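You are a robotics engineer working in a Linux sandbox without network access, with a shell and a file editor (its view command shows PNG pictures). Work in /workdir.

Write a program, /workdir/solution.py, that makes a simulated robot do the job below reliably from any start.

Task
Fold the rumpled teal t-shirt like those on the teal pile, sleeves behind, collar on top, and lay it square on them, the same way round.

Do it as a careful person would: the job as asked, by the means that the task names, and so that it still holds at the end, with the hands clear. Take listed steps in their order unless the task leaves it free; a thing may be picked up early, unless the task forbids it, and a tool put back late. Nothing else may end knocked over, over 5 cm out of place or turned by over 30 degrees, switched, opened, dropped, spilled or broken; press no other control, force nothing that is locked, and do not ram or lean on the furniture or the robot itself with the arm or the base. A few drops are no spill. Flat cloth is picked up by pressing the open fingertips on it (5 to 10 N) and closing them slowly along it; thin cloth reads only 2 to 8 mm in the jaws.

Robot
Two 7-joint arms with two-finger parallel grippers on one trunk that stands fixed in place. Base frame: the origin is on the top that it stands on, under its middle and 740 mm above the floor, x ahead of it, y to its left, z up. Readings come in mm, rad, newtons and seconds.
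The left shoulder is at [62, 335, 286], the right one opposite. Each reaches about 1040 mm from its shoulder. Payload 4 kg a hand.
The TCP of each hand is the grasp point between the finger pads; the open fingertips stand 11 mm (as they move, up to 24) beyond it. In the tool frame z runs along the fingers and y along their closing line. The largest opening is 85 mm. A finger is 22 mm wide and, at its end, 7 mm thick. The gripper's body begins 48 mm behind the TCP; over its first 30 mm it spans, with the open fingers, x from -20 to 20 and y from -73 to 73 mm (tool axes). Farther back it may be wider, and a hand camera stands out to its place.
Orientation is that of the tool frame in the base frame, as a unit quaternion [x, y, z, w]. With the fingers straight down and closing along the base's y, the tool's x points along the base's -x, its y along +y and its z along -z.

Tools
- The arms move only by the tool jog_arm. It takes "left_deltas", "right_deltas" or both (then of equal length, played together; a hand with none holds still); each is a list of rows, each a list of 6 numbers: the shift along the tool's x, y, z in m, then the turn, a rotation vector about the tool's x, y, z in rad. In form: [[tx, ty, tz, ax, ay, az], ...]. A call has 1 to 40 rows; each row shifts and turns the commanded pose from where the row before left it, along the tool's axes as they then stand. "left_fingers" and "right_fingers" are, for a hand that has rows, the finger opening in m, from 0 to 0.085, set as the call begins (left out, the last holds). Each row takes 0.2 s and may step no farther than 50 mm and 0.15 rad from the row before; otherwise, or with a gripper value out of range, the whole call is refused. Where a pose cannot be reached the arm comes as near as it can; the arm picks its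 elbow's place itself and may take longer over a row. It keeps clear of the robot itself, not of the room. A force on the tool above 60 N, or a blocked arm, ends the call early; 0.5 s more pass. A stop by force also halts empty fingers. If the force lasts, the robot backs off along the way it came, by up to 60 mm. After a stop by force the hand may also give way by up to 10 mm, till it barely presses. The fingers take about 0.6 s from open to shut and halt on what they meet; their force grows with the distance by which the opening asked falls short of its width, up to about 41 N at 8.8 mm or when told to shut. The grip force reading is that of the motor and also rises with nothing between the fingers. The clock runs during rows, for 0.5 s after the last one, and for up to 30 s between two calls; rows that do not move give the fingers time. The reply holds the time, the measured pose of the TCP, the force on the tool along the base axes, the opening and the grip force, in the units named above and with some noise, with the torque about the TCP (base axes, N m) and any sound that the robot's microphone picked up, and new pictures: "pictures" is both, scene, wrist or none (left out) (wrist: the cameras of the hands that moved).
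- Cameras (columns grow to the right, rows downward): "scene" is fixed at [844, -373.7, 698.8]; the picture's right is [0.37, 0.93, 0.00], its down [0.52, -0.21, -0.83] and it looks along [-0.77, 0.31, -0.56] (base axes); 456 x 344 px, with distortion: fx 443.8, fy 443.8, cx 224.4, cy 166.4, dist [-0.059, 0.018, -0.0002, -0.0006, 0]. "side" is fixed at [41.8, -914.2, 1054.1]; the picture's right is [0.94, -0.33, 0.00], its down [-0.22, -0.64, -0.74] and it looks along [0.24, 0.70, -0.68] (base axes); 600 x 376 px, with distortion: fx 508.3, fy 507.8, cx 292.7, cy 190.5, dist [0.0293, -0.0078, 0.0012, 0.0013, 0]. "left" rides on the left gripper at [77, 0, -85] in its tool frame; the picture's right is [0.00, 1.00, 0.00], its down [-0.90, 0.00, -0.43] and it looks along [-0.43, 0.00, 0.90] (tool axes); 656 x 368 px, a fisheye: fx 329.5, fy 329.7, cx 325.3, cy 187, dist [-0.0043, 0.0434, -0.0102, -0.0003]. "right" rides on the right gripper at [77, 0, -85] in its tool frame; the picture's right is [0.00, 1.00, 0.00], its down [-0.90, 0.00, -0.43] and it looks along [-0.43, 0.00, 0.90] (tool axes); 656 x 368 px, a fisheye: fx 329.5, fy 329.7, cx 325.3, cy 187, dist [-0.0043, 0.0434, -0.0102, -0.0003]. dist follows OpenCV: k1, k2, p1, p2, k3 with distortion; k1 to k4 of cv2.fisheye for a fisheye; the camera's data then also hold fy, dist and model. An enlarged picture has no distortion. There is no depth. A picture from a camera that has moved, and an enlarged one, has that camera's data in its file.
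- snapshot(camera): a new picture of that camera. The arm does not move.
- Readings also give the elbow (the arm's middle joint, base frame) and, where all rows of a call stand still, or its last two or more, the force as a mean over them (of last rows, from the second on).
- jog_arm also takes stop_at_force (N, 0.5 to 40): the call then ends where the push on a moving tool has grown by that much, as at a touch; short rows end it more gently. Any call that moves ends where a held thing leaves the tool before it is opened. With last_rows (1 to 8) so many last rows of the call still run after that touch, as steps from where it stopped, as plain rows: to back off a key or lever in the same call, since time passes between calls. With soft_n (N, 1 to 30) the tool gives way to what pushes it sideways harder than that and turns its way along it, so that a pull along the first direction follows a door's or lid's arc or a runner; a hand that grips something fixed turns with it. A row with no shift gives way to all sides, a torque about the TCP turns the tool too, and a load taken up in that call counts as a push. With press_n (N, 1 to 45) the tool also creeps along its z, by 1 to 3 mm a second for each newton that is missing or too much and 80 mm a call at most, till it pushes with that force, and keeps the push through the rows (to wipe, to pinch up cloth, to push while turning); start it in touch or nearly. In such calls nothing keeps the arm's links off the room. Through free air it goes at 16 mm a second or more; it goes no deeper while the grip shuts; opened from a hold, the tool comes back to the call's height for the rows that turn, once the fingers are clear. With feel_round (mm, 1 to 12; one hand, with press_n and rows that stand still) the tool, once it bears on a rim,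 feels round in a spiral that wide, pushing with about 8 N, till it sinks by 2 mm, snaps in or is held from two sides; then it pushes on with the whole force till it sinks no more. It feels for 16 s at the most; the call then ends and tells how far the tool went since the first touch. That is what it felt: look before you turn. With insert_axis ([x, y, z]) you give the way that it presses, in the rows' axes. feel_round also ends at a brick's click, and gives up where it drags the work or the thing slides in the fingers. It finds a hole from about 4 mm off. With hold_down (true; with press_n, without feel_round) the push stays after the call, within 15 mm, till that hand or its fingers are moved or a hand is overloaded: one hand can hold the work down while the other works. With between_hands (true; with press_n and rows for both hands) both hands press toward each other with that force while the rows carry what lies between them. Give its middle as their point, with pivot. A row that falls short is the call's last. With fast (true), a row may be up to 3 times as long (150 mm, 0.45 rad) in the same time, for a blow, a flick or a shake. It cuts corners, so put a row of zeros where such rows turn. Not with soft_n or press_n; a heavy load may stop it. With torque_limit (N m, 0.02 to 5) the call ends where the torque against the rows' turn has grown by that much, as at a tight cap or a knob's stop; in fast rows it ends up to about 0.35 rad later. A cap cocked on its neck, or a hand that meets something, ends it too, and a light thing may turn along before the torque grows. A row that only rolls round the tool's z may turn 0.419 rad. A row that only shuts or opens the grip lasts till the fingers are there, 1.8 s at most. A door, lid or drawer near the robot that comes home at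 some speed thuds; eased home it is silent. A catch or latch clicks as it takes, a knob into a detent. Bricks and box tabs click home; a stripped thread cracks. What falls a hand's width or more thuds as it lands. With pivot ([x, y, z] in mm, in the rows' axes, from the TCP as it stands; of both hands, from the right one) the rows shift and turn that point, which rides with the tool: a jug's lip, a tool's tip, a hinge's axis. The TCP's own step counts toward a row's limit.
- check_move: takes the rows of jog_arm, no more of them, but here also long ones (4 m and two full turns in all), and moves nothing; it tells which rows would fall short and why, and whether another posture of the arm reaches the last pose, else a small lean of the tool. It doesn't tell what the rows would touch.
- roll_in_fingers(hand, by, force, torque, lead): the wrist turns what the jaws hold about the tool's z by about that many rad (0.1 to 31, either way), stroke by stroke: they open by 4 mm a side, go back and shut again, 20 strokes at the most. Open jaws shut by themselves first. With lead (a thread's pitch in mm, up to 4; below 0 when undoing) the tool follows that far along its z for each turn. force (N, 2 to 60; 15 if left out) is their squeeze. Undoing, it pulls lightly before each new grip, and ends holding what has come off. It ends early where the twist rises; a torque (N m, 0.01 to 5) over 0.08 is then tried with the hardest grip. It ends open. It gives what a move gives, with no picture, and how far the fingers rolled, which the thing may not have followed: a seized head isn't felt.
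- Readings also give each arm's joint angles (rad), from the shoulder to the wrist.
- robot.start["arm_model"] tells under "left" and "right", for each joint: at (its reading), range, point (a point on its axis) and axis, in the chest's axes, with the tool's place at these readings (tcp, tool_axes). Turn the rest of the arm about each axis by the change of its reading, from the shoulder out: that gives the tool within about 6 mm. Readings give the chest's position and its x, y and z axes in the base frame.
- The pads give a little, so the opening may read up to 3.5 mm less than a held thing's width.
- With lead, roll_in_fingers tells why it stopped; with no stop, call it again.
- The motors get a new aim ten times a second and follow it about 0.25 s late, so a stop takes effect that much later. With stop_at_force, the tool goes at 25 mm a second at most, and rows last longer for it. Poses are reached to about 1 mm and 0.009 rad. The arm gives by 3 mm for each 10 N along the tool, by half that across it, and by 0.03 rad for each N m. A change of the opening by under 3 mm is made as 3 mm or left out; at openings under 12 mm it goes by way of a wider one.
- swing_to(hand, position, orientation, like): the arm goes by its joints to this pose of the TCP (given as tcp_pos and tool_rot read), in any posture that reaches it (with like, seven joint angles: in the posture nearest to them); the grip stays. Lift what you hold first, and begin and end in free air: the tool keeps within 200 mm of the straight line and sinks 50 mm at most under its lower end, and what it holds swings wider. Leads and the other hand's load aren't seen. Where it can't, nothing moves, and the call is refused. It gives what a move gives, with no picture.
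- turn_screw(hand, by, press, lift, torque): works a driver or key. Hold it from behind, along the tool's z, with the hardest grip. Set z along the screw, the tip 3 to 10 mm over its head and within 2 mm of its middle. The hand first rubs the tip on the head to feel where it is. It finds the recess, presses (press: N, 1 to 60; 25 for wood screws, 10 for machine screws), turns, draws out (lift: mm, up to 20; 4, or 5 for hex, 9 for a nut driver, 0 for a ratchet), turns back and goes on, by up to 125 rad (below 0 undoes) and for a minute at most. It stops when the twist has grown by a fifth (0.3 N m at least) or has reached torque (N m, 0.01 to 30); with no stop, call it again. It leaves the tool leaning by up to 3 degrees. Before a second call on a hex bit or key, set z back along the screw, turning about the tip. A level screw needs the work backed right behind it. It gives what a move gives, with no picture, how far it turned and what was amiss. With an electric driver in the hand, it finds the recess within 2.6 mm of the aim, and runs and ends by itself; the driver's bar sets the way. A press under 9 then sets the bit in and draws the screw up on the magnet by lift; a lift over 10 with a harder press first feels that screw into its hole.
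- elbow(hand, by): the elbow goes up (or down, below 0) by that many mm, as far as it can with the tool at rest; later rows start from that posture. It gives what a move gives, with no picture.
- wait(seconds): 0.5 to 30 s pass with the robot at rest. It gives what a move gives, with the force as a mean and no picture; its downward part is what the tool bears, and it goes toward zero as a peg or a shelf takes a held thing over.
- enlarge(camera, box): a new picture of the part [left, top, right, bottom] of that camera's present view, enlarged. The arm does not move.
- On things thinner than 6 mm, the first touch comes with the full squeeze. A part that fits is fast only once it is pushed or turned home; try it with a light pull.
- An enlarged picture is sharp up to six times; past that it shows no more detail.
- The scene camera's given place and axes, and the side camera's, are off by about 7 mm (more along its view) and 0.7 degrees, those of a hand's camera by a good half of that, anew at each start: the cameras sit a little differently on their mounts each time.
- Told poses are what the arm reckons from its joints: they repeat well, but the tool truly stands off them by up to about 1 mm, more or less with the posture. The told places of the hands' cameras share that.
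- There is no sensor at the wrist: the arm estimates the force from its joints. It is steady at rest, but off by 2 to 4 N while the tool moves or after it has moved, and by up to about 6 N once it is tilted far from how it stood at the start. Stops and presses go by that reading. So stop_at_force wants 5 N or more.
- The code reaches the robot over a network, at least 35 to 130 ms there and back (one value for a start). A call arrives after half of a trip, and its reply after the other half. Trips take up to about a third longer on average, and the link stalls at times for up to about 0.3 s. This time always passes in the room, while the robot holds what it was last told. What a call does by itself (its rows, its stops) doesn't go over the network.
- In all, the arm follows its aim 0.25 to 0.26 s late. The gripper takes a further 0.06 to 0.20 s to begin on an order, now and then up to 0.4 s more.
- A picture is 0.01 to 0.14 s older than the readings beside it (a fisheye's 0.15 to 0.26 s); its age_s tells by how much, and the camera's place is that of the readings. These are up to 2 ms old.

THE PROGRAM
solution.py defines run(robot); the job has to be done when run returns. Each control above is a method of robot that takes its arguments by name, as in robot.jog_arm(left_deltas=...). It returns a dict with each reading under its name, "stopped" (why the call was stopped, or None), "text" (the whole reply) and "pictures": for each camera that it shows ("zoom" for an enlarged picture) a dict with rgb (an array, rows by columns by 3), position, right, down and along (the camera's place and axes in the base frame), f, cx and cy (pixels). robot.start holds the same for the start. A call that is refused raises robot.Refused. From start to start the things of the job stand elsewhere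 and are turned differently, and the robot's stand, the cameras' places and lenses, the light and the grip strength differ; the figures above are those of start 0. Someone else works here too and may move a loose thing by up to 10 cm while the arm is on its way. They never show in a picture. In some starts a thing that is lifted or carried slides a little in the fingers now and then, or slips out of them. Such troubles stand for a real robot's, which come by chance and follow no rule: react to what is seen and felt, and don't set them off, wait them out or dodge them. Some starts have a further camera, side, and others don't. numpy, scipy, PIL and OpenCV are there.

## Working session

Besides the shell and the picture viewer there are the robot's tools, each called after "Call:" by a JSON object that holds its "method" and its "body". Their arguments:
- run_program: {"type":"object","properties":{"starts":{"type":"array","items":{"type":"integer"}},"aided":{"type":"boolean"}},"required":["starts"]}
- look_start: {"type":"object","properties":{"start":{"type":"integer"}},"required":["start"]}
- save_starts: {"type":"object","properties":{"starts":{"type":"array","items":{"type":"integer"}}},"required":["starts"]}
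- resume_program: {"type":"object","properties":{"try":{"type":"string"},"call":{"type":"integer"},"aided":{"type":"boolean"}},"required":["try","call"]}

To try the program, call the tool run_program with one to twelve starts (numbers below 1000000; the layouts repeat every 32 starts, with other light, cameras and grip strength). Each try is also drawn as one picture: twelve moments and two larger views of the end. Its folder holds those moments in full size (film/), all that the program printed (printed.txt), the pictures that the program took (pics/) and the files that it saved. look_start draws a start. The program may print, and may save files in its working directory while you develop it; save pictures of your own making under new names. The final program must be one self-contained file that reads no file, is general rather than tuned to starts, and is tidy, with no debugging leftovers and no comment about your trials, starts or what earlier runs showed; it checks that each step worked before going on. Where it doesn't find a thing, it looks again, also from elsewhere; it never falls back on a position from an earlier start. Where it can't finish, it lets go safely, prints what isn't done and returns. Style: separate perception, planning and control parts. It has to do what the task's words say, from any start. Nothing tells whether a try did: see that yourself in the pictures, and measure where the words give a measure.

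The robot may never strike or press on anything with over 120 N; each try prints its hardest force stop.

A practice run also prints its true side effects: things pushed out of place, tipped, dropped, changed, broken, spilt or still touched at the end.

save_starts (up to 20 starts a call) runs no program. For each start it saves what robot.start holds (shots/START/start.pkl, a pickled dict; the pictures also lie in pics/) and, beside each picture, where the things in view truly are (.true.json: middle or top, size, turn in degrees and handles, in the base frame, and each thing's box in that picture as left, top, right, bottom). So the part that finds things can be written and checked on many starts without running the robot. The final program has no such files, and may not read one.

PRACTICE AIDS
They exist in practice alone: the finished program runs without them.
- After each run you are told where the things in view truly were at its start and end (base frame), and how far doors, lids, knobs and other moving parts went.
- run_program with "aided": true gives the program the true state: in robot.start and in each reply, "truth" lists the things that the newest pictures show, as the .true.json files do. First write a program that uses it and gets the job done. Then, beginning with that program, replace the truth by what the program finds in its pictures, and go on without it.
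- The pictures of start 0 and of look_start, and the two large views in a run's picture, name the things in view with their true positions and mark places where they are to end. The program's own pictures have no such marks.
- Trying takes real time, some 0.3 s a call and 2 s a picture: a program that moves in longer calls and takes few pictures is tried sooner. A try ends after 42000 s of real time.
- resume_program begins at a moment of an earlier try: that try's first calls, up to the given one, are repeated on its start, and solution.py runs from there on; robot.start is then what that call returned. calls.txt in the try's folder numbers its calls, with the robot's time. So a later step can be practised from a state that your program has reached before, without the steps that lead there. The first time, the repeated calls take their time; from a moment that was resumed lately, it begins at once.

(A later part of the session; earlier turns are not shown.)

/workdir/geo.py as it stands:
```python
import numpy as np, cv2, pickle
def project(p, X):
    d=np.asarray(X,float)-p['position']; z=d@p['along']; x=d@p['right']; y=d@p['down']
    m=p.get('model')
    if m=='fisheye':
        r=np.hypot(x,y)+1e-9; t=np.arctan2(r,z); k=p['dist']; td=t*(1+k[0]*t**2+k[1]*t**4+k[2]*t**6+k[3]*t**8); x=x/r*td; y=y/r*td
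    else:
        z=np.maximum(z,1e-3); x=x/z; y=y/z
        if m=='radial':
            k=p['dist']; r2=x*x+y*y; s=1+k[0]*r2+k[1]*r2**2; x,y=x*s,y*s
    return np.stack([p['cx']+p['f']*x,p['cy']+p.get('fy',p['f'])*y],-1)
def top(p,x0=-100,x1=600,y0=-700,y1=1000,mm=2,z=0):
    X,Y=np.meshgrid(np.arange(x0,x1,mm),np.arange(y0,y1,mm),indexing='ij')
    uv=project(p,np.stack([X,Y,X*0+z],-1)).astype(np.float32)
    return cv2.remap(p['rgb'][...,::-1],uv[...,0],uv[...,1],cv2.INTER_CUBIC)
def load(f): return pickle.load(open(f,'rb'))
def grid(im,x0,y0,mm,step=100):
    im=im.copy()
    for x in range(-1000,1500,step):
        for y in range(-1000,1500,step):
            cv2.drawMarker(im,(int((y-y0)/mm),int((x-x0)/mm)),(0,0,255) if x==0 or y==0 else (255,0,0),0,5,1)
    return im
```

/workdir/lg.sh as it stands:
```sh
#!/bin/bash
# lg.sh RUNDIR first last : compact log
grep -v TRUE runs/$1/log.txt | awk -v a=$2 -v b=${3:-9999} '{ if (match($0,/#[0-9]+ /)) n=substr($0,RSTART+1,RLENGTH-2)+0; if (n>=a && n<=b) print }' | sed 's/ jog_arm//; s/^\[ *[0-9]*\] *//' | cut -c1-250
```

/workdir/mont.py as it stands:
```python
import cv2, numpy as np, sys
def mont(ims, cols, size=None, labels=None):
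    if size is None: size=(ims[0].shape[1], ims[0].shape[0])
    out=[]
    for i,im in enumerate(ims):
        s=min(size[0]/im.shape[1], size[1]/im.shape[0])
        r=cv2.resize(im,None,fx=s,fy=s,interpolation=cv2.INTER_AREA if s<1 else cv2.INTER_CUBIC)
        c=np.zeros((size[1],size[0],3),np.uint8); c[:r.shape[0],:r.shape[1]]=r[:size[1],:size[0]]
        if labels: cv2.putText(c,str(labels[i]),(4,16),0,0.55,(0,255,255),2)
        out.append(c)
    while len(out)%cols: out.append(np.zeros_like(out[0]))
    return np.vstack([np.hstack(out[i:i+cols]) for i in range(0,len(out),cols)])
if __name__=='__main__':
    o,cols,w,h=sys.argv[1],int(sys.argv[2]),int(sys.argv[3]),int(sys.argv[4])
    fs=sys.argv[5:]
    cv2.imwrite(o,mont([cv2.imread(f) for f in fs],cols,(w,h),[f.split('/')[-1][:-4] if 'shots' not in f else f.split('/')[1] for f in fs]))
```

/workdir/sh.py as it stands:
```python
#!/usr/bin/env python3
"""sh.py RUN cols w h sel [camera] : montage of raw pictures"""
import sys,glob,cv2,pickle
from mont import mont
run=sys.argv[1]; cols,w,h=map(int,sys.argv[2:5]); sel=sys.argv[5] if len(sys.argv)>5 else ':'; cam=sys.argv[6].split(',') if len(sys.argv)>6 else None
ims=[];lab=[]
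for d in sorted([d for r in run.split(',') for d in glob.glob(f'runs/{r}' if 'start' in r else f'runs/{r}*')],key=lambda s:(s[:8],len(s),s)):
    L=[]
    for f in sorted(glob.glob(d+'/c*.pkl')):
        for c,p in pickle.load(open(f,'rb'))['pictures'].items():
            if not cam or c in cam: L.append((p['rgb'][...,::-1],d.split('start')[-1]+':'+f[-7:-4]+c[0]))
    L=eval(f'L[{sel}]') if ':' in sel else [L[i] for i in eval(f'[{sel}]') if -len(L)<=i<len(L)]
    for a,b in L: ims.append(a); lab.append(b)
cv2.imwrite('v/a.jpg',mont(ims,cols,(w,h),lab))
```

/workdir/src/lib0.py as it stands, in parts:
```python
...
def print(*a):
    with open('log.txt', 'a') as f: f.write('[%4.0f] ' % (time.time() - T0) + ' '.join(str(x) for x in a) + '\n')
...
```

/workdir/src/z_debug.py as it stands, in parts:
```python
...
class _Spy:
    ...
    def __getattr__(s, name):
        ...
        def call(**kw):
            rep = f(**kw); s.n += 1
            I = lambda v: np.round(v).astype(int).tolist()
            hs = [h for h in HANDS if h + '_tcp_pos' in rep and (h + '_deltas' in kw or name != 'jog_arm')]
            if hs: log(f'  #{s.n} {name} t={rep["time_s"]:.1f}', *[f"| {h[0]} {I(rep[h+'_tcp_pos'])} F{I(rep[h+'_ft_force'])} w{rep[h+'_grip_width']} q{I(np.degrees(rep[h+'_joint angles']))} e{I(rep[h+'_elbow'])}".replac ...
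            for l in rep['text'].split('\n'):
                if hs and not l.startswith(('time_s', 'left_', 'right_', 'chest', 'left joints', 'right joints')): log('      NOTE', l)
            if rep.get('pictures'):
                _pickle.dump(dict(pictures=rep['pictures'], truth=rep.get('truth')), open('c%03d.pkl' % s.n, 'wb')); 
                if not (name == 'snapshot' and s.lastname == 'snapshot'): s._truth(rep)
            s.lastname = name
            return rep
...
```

View /workdir/v/a.jpg

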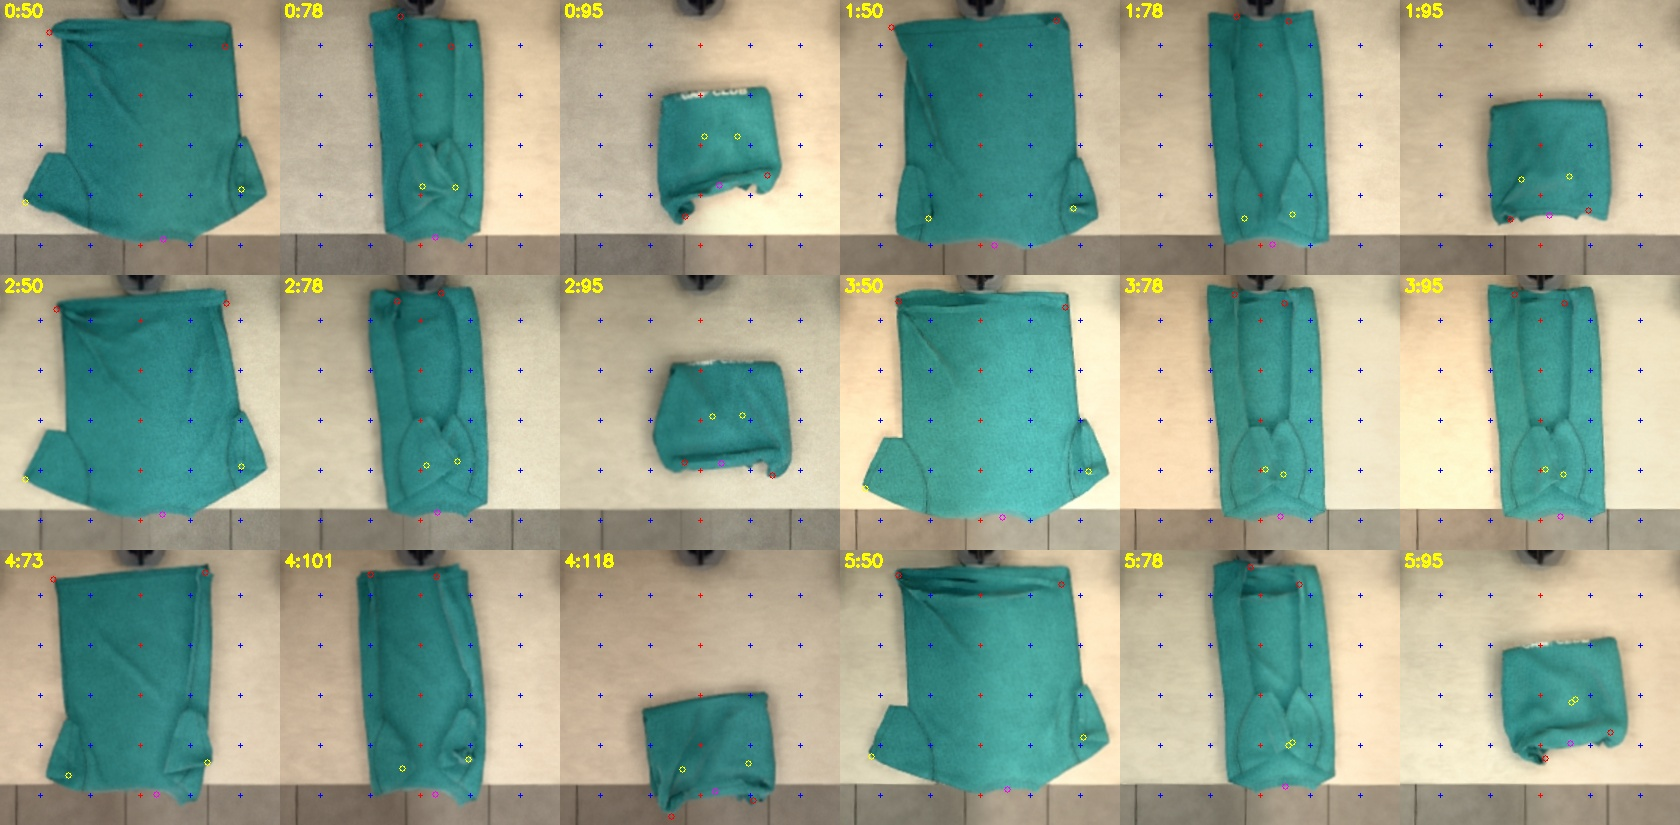

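```bash
cd /workdir; ./sh.py 014_start1,014_start3,014_start11,014_start5 4 456 344 '0,1,2,3' scene; ./lg.sh 014_start3 80 96| sed 's/ e\[[^]]*\]//g'; grep -h NOTE runs/014_start*/log.txt | cut -c14-200
```

```text
#80 t=162.0 | l [438,200,317] F[0,-1,0] w85.2 q[19,13,0,90,0,78,-19] | r [441,-202,316] F[1,-2,0] w85.2 q[20,14,2,89,-1,78,-18] 
#81 t=164.2 | l [199,109,178] F[-1,1,-1] w85.2 q[36,13,-10,122,-10,56,-50] | r [202,-110,178] F[1,-2,-1] w85.2 q[37,13,-9,122,-11,57,-49] 
pinch {'left': array([ 52.9,  -6.6,  22.6,   3.2, -47.9,  -2.7]), 'right': array([ 51.8,  13.4,  22.6,   3.2, -47.9,  -2.7])}
#82 t=171.7 | l [100,46,132] F[0,3,0] w36.0 q[1,58,-77,124,25,46,-97] | r [111,-84,139] F[2,-4,-1] w36.4 q[4,51,-72,121,19,56,-88] stopped in row 3 (right hand): the arm was blocked (hand on the other arm); the commande
NOTE right hand out of reach, approached as far as the arm can: row 2 (row 2: the arm would meet the other arm; short by 21.0 mm and 0.07 rad)
NOTE stops so far: 1
NOTE stopped in row 3 (right hand): the arm was blocked (hand on the other arm); the commanded pose is now the measured one
#83 t=173.2 | l [78,71,97] F[-1,3,-1] w36.0 q[4,63,-71,127,28,44,-96] | r [84,-61,97] F[0,-5,-2] w36.4 q[8,59,-66,123,21,46,-86] stopped in row 3 (left hand): the arm was blocked (hand on the other arm); the commanded p
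NOTE left hand out of reach, approached as far as the arm can: row 2 (row 2: the arm would meet the other arm; short by 18.0 mm and 0.035 rad)
NOTE right hand out of reach, approached as far as the arm can: row 2 (row 2: the arm would meet the other arm; short by 12.0 mm and 0.017 rad)
NOTE stops so far: 2
NOTE stopped in row 3 (left hand): the arm was blocked (hand on the other arm); the commanded pose is now the measured one
#84 t=174.4 | l [71,70,91] F[-1,3,1] w36.0 q[6,63,-70,127,28,43,-96] | r [79,-61,92] F[1,-3,0] w36.4 q[10,59,-65,123,21,45,-86] 
NOTE stops so far: 2
#85 t=175.8 | l [69,71,87] F[-2,3,0] w0.0 q[6,63,-69,128,29,42,-97] | r [79,-61,92] F[1,-3,0] w0.0 q[10,59,-65,123,21,45,-86] 
NOTE stops so far: 2
#86 t=176.9 | l [69,65,86] F[-2,2,0] w0.0 q[8,63,-68,127,28,42,-96] | r [78,-55,89] F[2,-4,-1] w0.0 q[11,59,-64,123,21,45,-85] stopped in row 2 (left hand): the arm was blocked (arm near the other arm); the commanded po
NOTE left hand out of reach, approached as far as the arm can: row 2 (row 2: the arm would meet the other arm; short by 23.0 mm and 0.017 rad)
NOTE right hand out of reach, approached as far as the arm can: row 2 (row 2: the arm would meet the other arm; short by 22.0 mm and 0.0 rad)
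NOTE stops so far: 3
NOTE stopped in row 2 (left hand): the arm was blocked (arm near the other arm); the commanded pose is now the measured one
#90 t=180.5 | l [165,68,108] F[-2,1,-1] w0.0 q[-3,80,-93,117,47,73,-142] | r [176,-39,116] F[1,-4,-2] w0.0 q[7,50,-59,112,14,55,-99] stopped in row 6 (left hand): the arm was blocked (arm near the other arm); the comman
NOTE stops so far: 4
NOTE stopped in row 6 (left hand): the arm was blocked (arm near the other arm); the commanded pose is now the measured one
#92 t=181.8 | l [165,71,106] F[-1,8,-2] w27.6 q[-4,80,-93,118,47,73,-142] | r [175,-42,116] F[1,-10,2] w27.6 q[7,50,-59,113,14,55,-99] 
NOTE stops so far: 4
#93 t=183.2 | l [200,72,206] F[0,10,-2] w27.6 q[-6,72,-102,107,36,85,-138] | r [210,-39,216] F[0,-11,1] w27.6 q[1,42,-65,101,7,73,-96] 
NOTE stops so far: 4
#94 t=187.0 | l [244,149,550] F[-1,-1,-2] w85.2 q[-37,21,-138,75,39,118,-83] | r [245,-148,550] F[0,-3,-1] w85.2 q[-48,18,-140,74,34,114,-76] 
NOTE stops so far: 4
BOX (array([263.5,  16.1]), 3.238755226135254, array([480.9, 219.5]))
NOTE stopped in row 2 (right hand): the force on the tool changed by as much as was asked; the commanded pose now lies on the row's line, as far along as the tool got
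NOTE the left upper arm leant on something, up to 56 N
NOTE hardest press of base, trunk or arm so far: 53 N
NOTE stops so far: 1
NOTE stopped in row 10 (left hand): the arm was blocked (upper arm on something outside); the commanded pose is now the measured one
NOTE hardest press of base, trunk or arm so far: 53 N
NOTE stops so far: 1
NOTE the left upper arm leant on something, up to 79 N
NOTE hardest press of base, trunk or arm so far: 76 N
NOTE stops so far: 2
NOTE stopped in row 3 (left hand): the arm was blocked (upper arm on something outside); the commanded pose is now the measured one
NOTE the left upper arm leant on something, up to 83 N
NOTE hardest press of base, trunk or arm so far: 80 N
NOTE stops so far: 3
NOTE stopped in row 2 (left hand): the arm was blocked (upper arm on something outside); the commanded pose is now the measured one
NOTE the left upper arm leant on something, up to 71 N
NOTE hardest press of base, trunk or arm so far: 80 N
NOTE stops so far: 4
NOTE stopped in row 3 (left hand): the arm was blocked (upper arm on something outside); the commanded pose is now the measured one
NOTE stopped in row 2 (right hand): the force on the tool changed by as much as was asked; the commanded pose now lies on the row's line, as far along as the tool got
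NOTE the left upper arm leant on something, up to 63 N
NOTE hardest press of base, trunk or arm so far: 62 N
NOTE stops so far: 1
NOTE stopped in row 13 (left hand): the arm was blocked (upper arm on something outside); the commanded pose is now the measured one
NOTE hardest press of base, trunk or arm so far: 62 N
NOTE stops so far: 1
NOTE the left upper arm leant on something, up to 84 N
NOTE hardest press of base, trunk or arm so far: 82 N
NOTE stops so far: 2
NOTE stopped in row 3 (left hand): the arm was blocked (upper arm on something outside); the commanded pose is now the measured one
NOTE the left upper arm leant on something, up to 44 N
NOTE hardest press of base, trunk or arm so far: 82 N
NOTE stops so far: 3
NOTE stopped in row 2 (left hand): the arm was blocked; the commanded pose is now the measured one
NOTE the left upper arm leant on something, up to 45 N
NOTE hardest press of base, trunk or arm so far: 82 N
NOTE stops so far: 4
NOTE stopped in row 6 (left hand): the arm was blocked; the commanded pose is now the measured one
NOTE left hand out of reach, approached as far as the arm can: row 2 (row 2: the arm would meet the robot's body; short by 19.0 mm and 0.0 rad)
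NOTE the left upper arm leant on something, up to 44 N
NOTE hardest press of base, trunk or arm so far: 40 N
NOTE stops so far: 1
NOTE stopped in row 12 (left hand): the arm was blocked (upper arm on something outside); the commanded pose is now the measured one
NOTE hardest press of base, trunk or arm so far: 40 N
NOTE stops so far: 1
NOTE hardest press of base, trunk or arm so far: 40 N
NOTE stops so far: 1
NOTE right hand out of reach, approached as far as the arm can: row 1 (row 1: the arm would meet the other arm; short by 21.0 mm and 0.087 rad)
NOTE hardest press of base, trunk or arm so far: 40 N
NOTE stops so far: 1
NOTE right hand out of reach, approached as far as the arm can: row 1 (row 1: the arm would meet the other arm; short by 36.0 mm and 0.14 rad)
NOTE hardest press of base, trunk or arm so far: 40 N
NOTE stops so far: 1
NOTE stopped in row 2 (left hand): the force on the tool changed by as much as was asked; the commanded pose now lies on the row's line, as far along as the tool got
NOTE stopped in row 2 (left hand): the force on the tool changed by as much as was asked; the commanded pose now lies on the row's line, as far along as the tool got
NOTE right hand out of reach, approached as far as the arm can: row 2 (row 2: the arm would meet the other arm; short by 21.0 mm and 0.07 rad)
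NOTE stops so far: 1
NOTE stopped in row 3 (right hand): the arm was blocked (hand on the other arm); the commanded pose is now the measured one
NOTE left hand out of reach, approached as far as the arm can: row 2 (row 2: the arm would meet the other arm; short by 18.0 mm and 0.035 rad)
NOTE right hand out of reach, approached as far as the arm can: row 2 (row 2: the arm would meet the other arm; short by 12.0 mm and 0.017 rad)
NOTE stops so far: 2
NOTE stopped in row 3 (left hand): the arm was blocked (hand on the other arm); the commanded pose is now the measured one
NOTE stops so far: 2
NOTE stops so far: 2
NOTE left hand out of reach, approached as far as the arm can: row 2 (row 2: the arm would meet the other arm; short by 23.0 mm and 0.017 rad)
NOTE right hand out of reach, approached as far as the arm can: row 2 (row 2: the arm would meet the other arm; short by 22.0 mm and 0.0 rad)
NOTE stops so far: 3
NOTE stopped in row 2 (left hand): the arm was blocked (arm near the other arm); the commanded pose is now the measured one
NOTE stops so far: 4
NOTE stopped in row 6 (left hand): the arm was blocked (arm near the other arm); the commanded pose is now the measured one
NOTE stops so far: 4
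NOTE stops so far: 4
NOTE stops so far: 4
NOTE stops so far: 4
NOTE stops so far: 4
NOTE stops so far: 4
NOTE stops so far: 4
NOTE stops so far: 4
NOTE stops so far: 4
NOTE stops so far: 4
NOTE stops so far: 4
NOTE stops so far: 4
NOTE stops so far: 4
NOTE stops so far: 4
NOTE stops so far: 4
NOTE stops so far: 4
NOTE stops so far: 4
NOTE stopped in row 2 (left hand): the force on the tool changed by as much as was asked; the commanded pose now lies on the row's line, as far along as the tool got
NOTE right hand out of reach, approached as far as the arm can: row 2 (row 2: joint 4 at its end (1 is at the shoulder); short by 6.0 mm and 0.087 rad)
NOTE stopped in row 1 (left hand): the force on the tool changed by as much as was asked; the commanded pose now lies on the row's line, as far along as the tool got
NOTE stopped in row 3 (left hand): the held thing left the tool; the commanded pose is now the measured one
NOTE the left upper arm leant on something, up to 46 N
NOTE hardest press of base, trunk or arm so far: 46 N
NOTE stops so far: 1
NOTE stopped in row 12 (left hand): the arm was blocked (upper arm on something outside); the commanded pose is now the measured one
NOTE hardest press of base, trunk or arm so far: 46 N
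NOTE stops so far: 1
NOTE left hand out of reach, approached as far as the arm can: row 6 (row 6: the arm would meet the other arm; short by 9.0 mm and 0.0 rad)
NOTE right hand out of reach, approached as far as the arm can: row 6 (row 6: the arm would meet the other arm; short by 9.0 mm and 0.0 rad)
NOTE hardest press of base, trunk or arm so far: 46 N
NOTE stops so far: 1
NOTE right hand out of reach, approached as far as the arm can: row 1 (row 1: the arm would meet the other arm; short by 21.0 mm and 0.087 rad)
NOTE hardest press of base, trunk or arm so far: 46 N
NOTE stops so far: 1
NOTE right hand out of reach, approached as far as the arm can: row 1 (row 1: the arm would meet the other arm; short by 33.0 mm and 0.122 rad)
NOTE hardest press of base, trunk or arm so far: 46 N
NOTE stops so far: 1
NOTE stopped in row 2 (right hand): the force on the tool changed by as much as was asked; the commanded pose now lies on the row's line, as far along as the tool got
NOTE the left upper arm leant on something, up to 38 N
NOTE hardest press of base, trunk or arm so far: 34 N
NOTE stops so far: 1
NOTE stopped in row 12 (left hand): the arm was blocked (upper arm on something outside); the commanded pose is now the measured one
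NOTE the left upper arm leant on something, up to 14 N
NOTE hardest press of base, trunk or arm so far: 34 N
NOTE stops so far: 1
NOTE the left upper arm leant on something, up to 84 N
NOTE hardest press of base, trunk or arm so far: 82 N
NOTE stops so far: 2
NOTE stopped in row 2 (left hand): the arm was blocked (upper arm on something outside); the commanded pose is now the measured one
NOTE the left upper arm leant on something, up to 79 N
NOTE hardest press of base, trunk or arm so far: 82 N
NOTE stops so far: 3
NOTE stopped in row 3 (left hand): the arm was blocked (upper arm on something outside); the commanded pose is now the measured one
NOTE hardest press of base, trunk or arm so far: 82 N
NOTE stops so far: 3
NOTE stopped in row 2 (left hand): the force on the tool changed by as much as was asked; the commanded pose now lies on the row's line, as far along as the tool got
NOTE right hand out of reach, approached as far as the arm can: row 2 (row 2: the arm would meet the other arm; short by 24.0 mm and 0.07 rad)
NOTE stops so far: 1
NOTE stopped in row 3 (right hand): the arm was blocked (hand on the other arm); the commanded pose is now the measured one
NOTE left hand out of reach, approached as far as the arm can: row 2 (row 2: the arm would meet the other arm; short by 9.0 mm and 0.017 rad)
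NOTE right hand out of reach, approached as far as the arm can: row 2 (row 2: the arm would meet the other arm; short by 22.0 mm and 0.035 rad)
NOTE stops so far: 1
NOTE stops so far: 1
NOTE stops so far: 1
NOTE left hand out of reach, approached as far as the arm can: row 1 (row 1: the arm would meet the other arm; short by 8.0 mm and 0.017 rad)
NOTE right hand out of reach, approached as far as the arm can: row 1 (row 1: the arm would meet the other arm; short by 26.0 mm and 0.035 rad)
NOTE stops so far: 2
NOTE stopped in row 1 (left hand): the arm was blocked (hand on the other arm); the commanded pose is now the measured one
NOTE stops so far: 3
NOTE stopped in row 6 (left hand): the arm was blocked (hand on the other arm); the commanded pose is now the measured one
NOTE stops so far: 3
NOTE stops so far: 3
NOTE stops so far: 3
NOTE stopped in row 1 (left hand): the force on the tool changed by as much as was asked; the commanded pose now lies on the row's line, as far along as the tool got
NOTE the left upper arm leant on something, up to 69 N
NOTE hardest press of base, trunk or arm so far: 67 N
NOTE stops so far: 1
NOTE stopped in row 3 (left hand): the arm was blocked; the commanded pose is now the measured one
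NOTE the left upper arm leant on something, up to 20 N
NOTE hardest press of base, trunk or arm so far: 67 N
NOTE stops so far: 1
NOTE hardest press of base, trunk or arm so far: 67 N
NOTE stops so far: 1
NOTE stopped in row 2 (left hand): the force on the tool changed by as much as was asked; the commanded pose now lies on the row's line, as far along as the tool got
NOTE left hand out of reach, approached as far as the arm can: row 2 (row 2: the arm would meet the robot's body; short by 32.0 mm and 0.0 rad)
NOTE right hand out of reach, approached as far as the arm can: row 2 (row 2: the arm would meet the robot's body; short by 20.0 mm and 0.0 rad)
```

View /workdir/v/a.jpg

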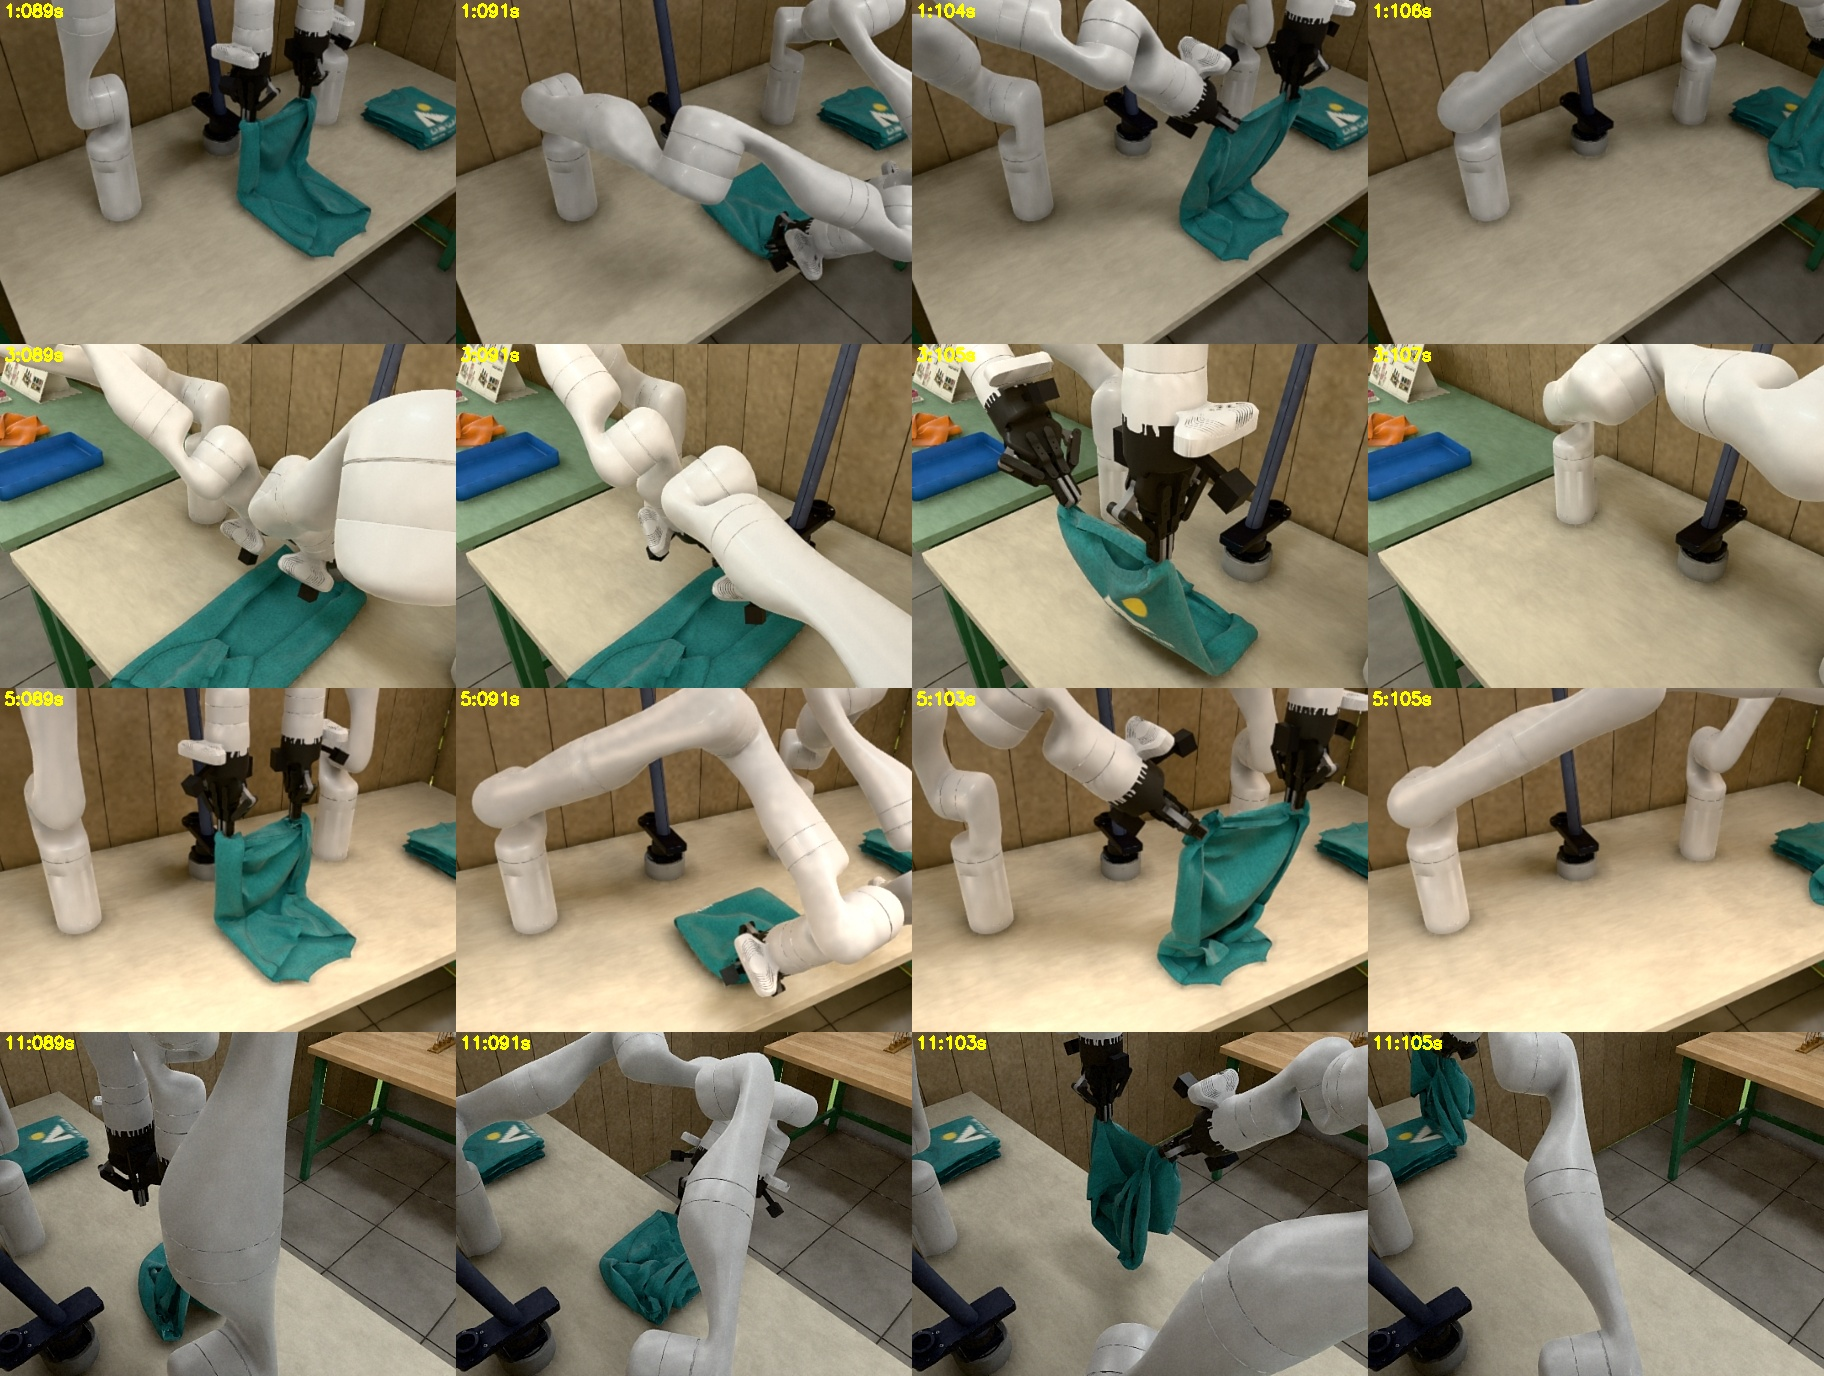

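```bash
cd /workdir; sed -i "s/'chest', 'left joints', 'right joints'))/'chest', 'left joints', 'right joints', 'stops so far', 'hardest press', 'stopped in'))/" src/z_debug.py; for s in 0 1 2 3 4 5 6 7 8 9 10 11; do grep -B1 -m1 "upper arm leant" runs/014_start$s/log.txt | head -1 | cut -c8-210 | sed "s/^/$s/"; done; ./lk.py 014_start3,014_start11,014_start1 3 1.2 '-1' 50 490 -250 200 60; cp v/a.jpg v/b.jpg;  ./lk.py 014_start6,014_start7,014_start8,014_start9,014_start10,014_start11 6 2.0 '-6,-4,-2' 10 560 -280 280 5
```

```text
1  #107 jog_arm t=206.1 | l [236,594,204] F[0,-1,-2] w4.1 q[34,-40,80,129,33,46,-62] e[-155,490,611] | r [251,426,194] F[2,1,2] w3.6 q[54,49,-29,80,18,8,37] e[250,-76,562] stopped in row 10 (left hand): t
5  #106 jog_arm t=206.2 | l [208,708,170] F[0,0,0] w5.9 q[40,-45,106,116,22,41,-28] e[-156,527,589] | r [215,509,158] F[0,2,-1] w7.3 q[68,58,-16,63,-4,12,60] e[198,-2,510] stopped in row 12 (left hand): t
6  #106 jog_arm t=193.5 | l [202,708,165] F[0,2,2] w2.9 q[39,-46,106,116,23,42,-30] e[-165,530,580] | r [213,507,161] F[-4,1,-1] w3.2 q[69,57,-15,64,-10,12,65] e[194,-3,515] stopped in row 12 (left hand):
8  #110 jog_arm t=209.9 | l [129,742,105] F[-1,0,0] w25.6 q[-134,48,-41,107,-14,44,24] e[-163,549,568] | r [131,572,111] F[-1,2,-1] w26.5 q[69,72,-34,47,24,17,53] e[207,42,416] stopped in row 3 (left hand
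10  #106 jog_arm t=205.2 | l [197,598,156] F[2,0,-1] w2.0 q[28,-36,102,136,11,30,-19] e[-150,455,628] | r [207,422,152] F[-1,-1,-1] w3.2 q[58,51,-25,85,5,0,59] e[235,-55,552] stopped in row 13 (left hand):
11  #106 jog_arm t=196.9 | l [210,692,172] F[0,1,1] w3.1 q[39,-44,104,119,22,40,-31] e[-155,518,595] | r [222,521,161] F[-2,2,0] w2.4 q[67,60,-19,59,6,14,51] e[206,3,499] stopped in row 12 (left hand): the
```

View /workdir/v/a.jpg

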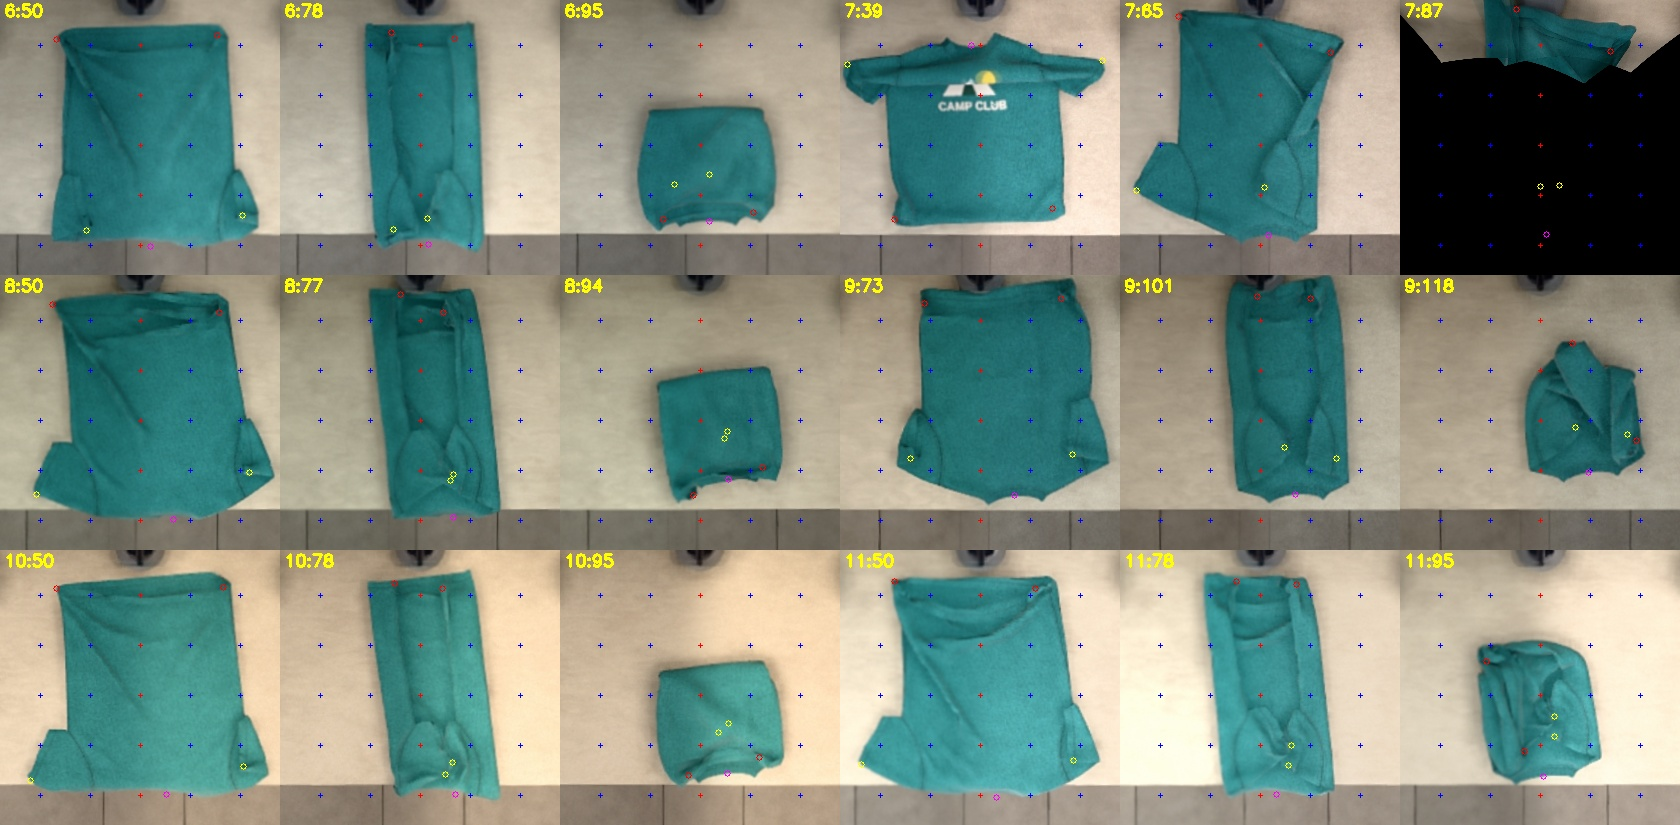

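View /workdir/v/b.jpg

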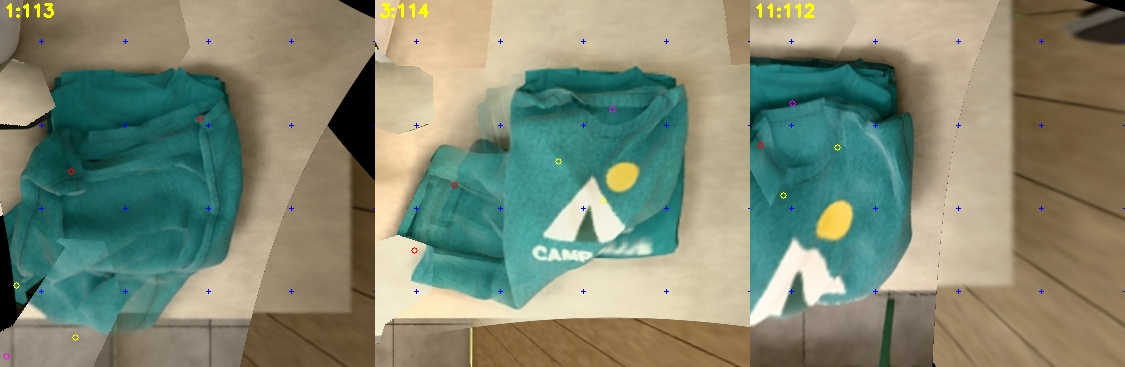

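```bash
cd /workdir; python3 - <<'E'
import pickle,cv2,numpy as np
from mont import mont
ims=[]
for f in ('runs/014_start0/c004.pkl','runs/014_start0/c007.pkl'):
    D=pickle.load(open(f,'rb')); p=D['pictures']['left']; ims.append(cv2.resize(p['rgb'][20:330,140:520,::-1],None,fx=2,fy=2,interpolation=cv2.INTER_CUBIC))
    for t in D['truth']:
        if 'folded' in t['name']: print(t)
    print()
cv2.imwrite('v/a.jpg',np.hstack(ims))
E
```

```text
{'name': 'folded teal t-shirt', 'centre': [244.0, 617.0, 52.0], 'size': [215.0, 244.0, 21.0], 'yaw': 90.0, 'tilt': 0, 'foot_top_z': [41.0, 62.0]}
{'name': 'folded teal t-shirt', 'centre': [240.0, 622.0, 31.0], 'size': [215.0, 244.0, 21.0], 'yaw': 91.0, 'tilt': 0, 'foot_top_z': [19.0, 43.0]}

{'name': 'folded teal t-shirt', 'centre': [244.0, 617.0, 52.0], 'size': [215.0, 244.0, 21.0], 'yaw': 90.0, 'tilt': 0, 'foot_top_z': [41.0, 62.0]}
{'name': 'folded teal t-shirt', 'centre': [240.0, 622.0, 31.0], 'size': [215.0, 244.0, 21.0], 'yaw': 91.0, 'tilt': 0, 'foot_top_z': [19.0, 43.0]}
{'name': 'folded teal t-shirt', 'centre': [237.0, 618.0, 10.0], 'size': [215.0, 244.0, 21.0], 'yaw': 89.0, 'tilt': 0, 'foot_top_z': [-2.0, 22.0]}
```

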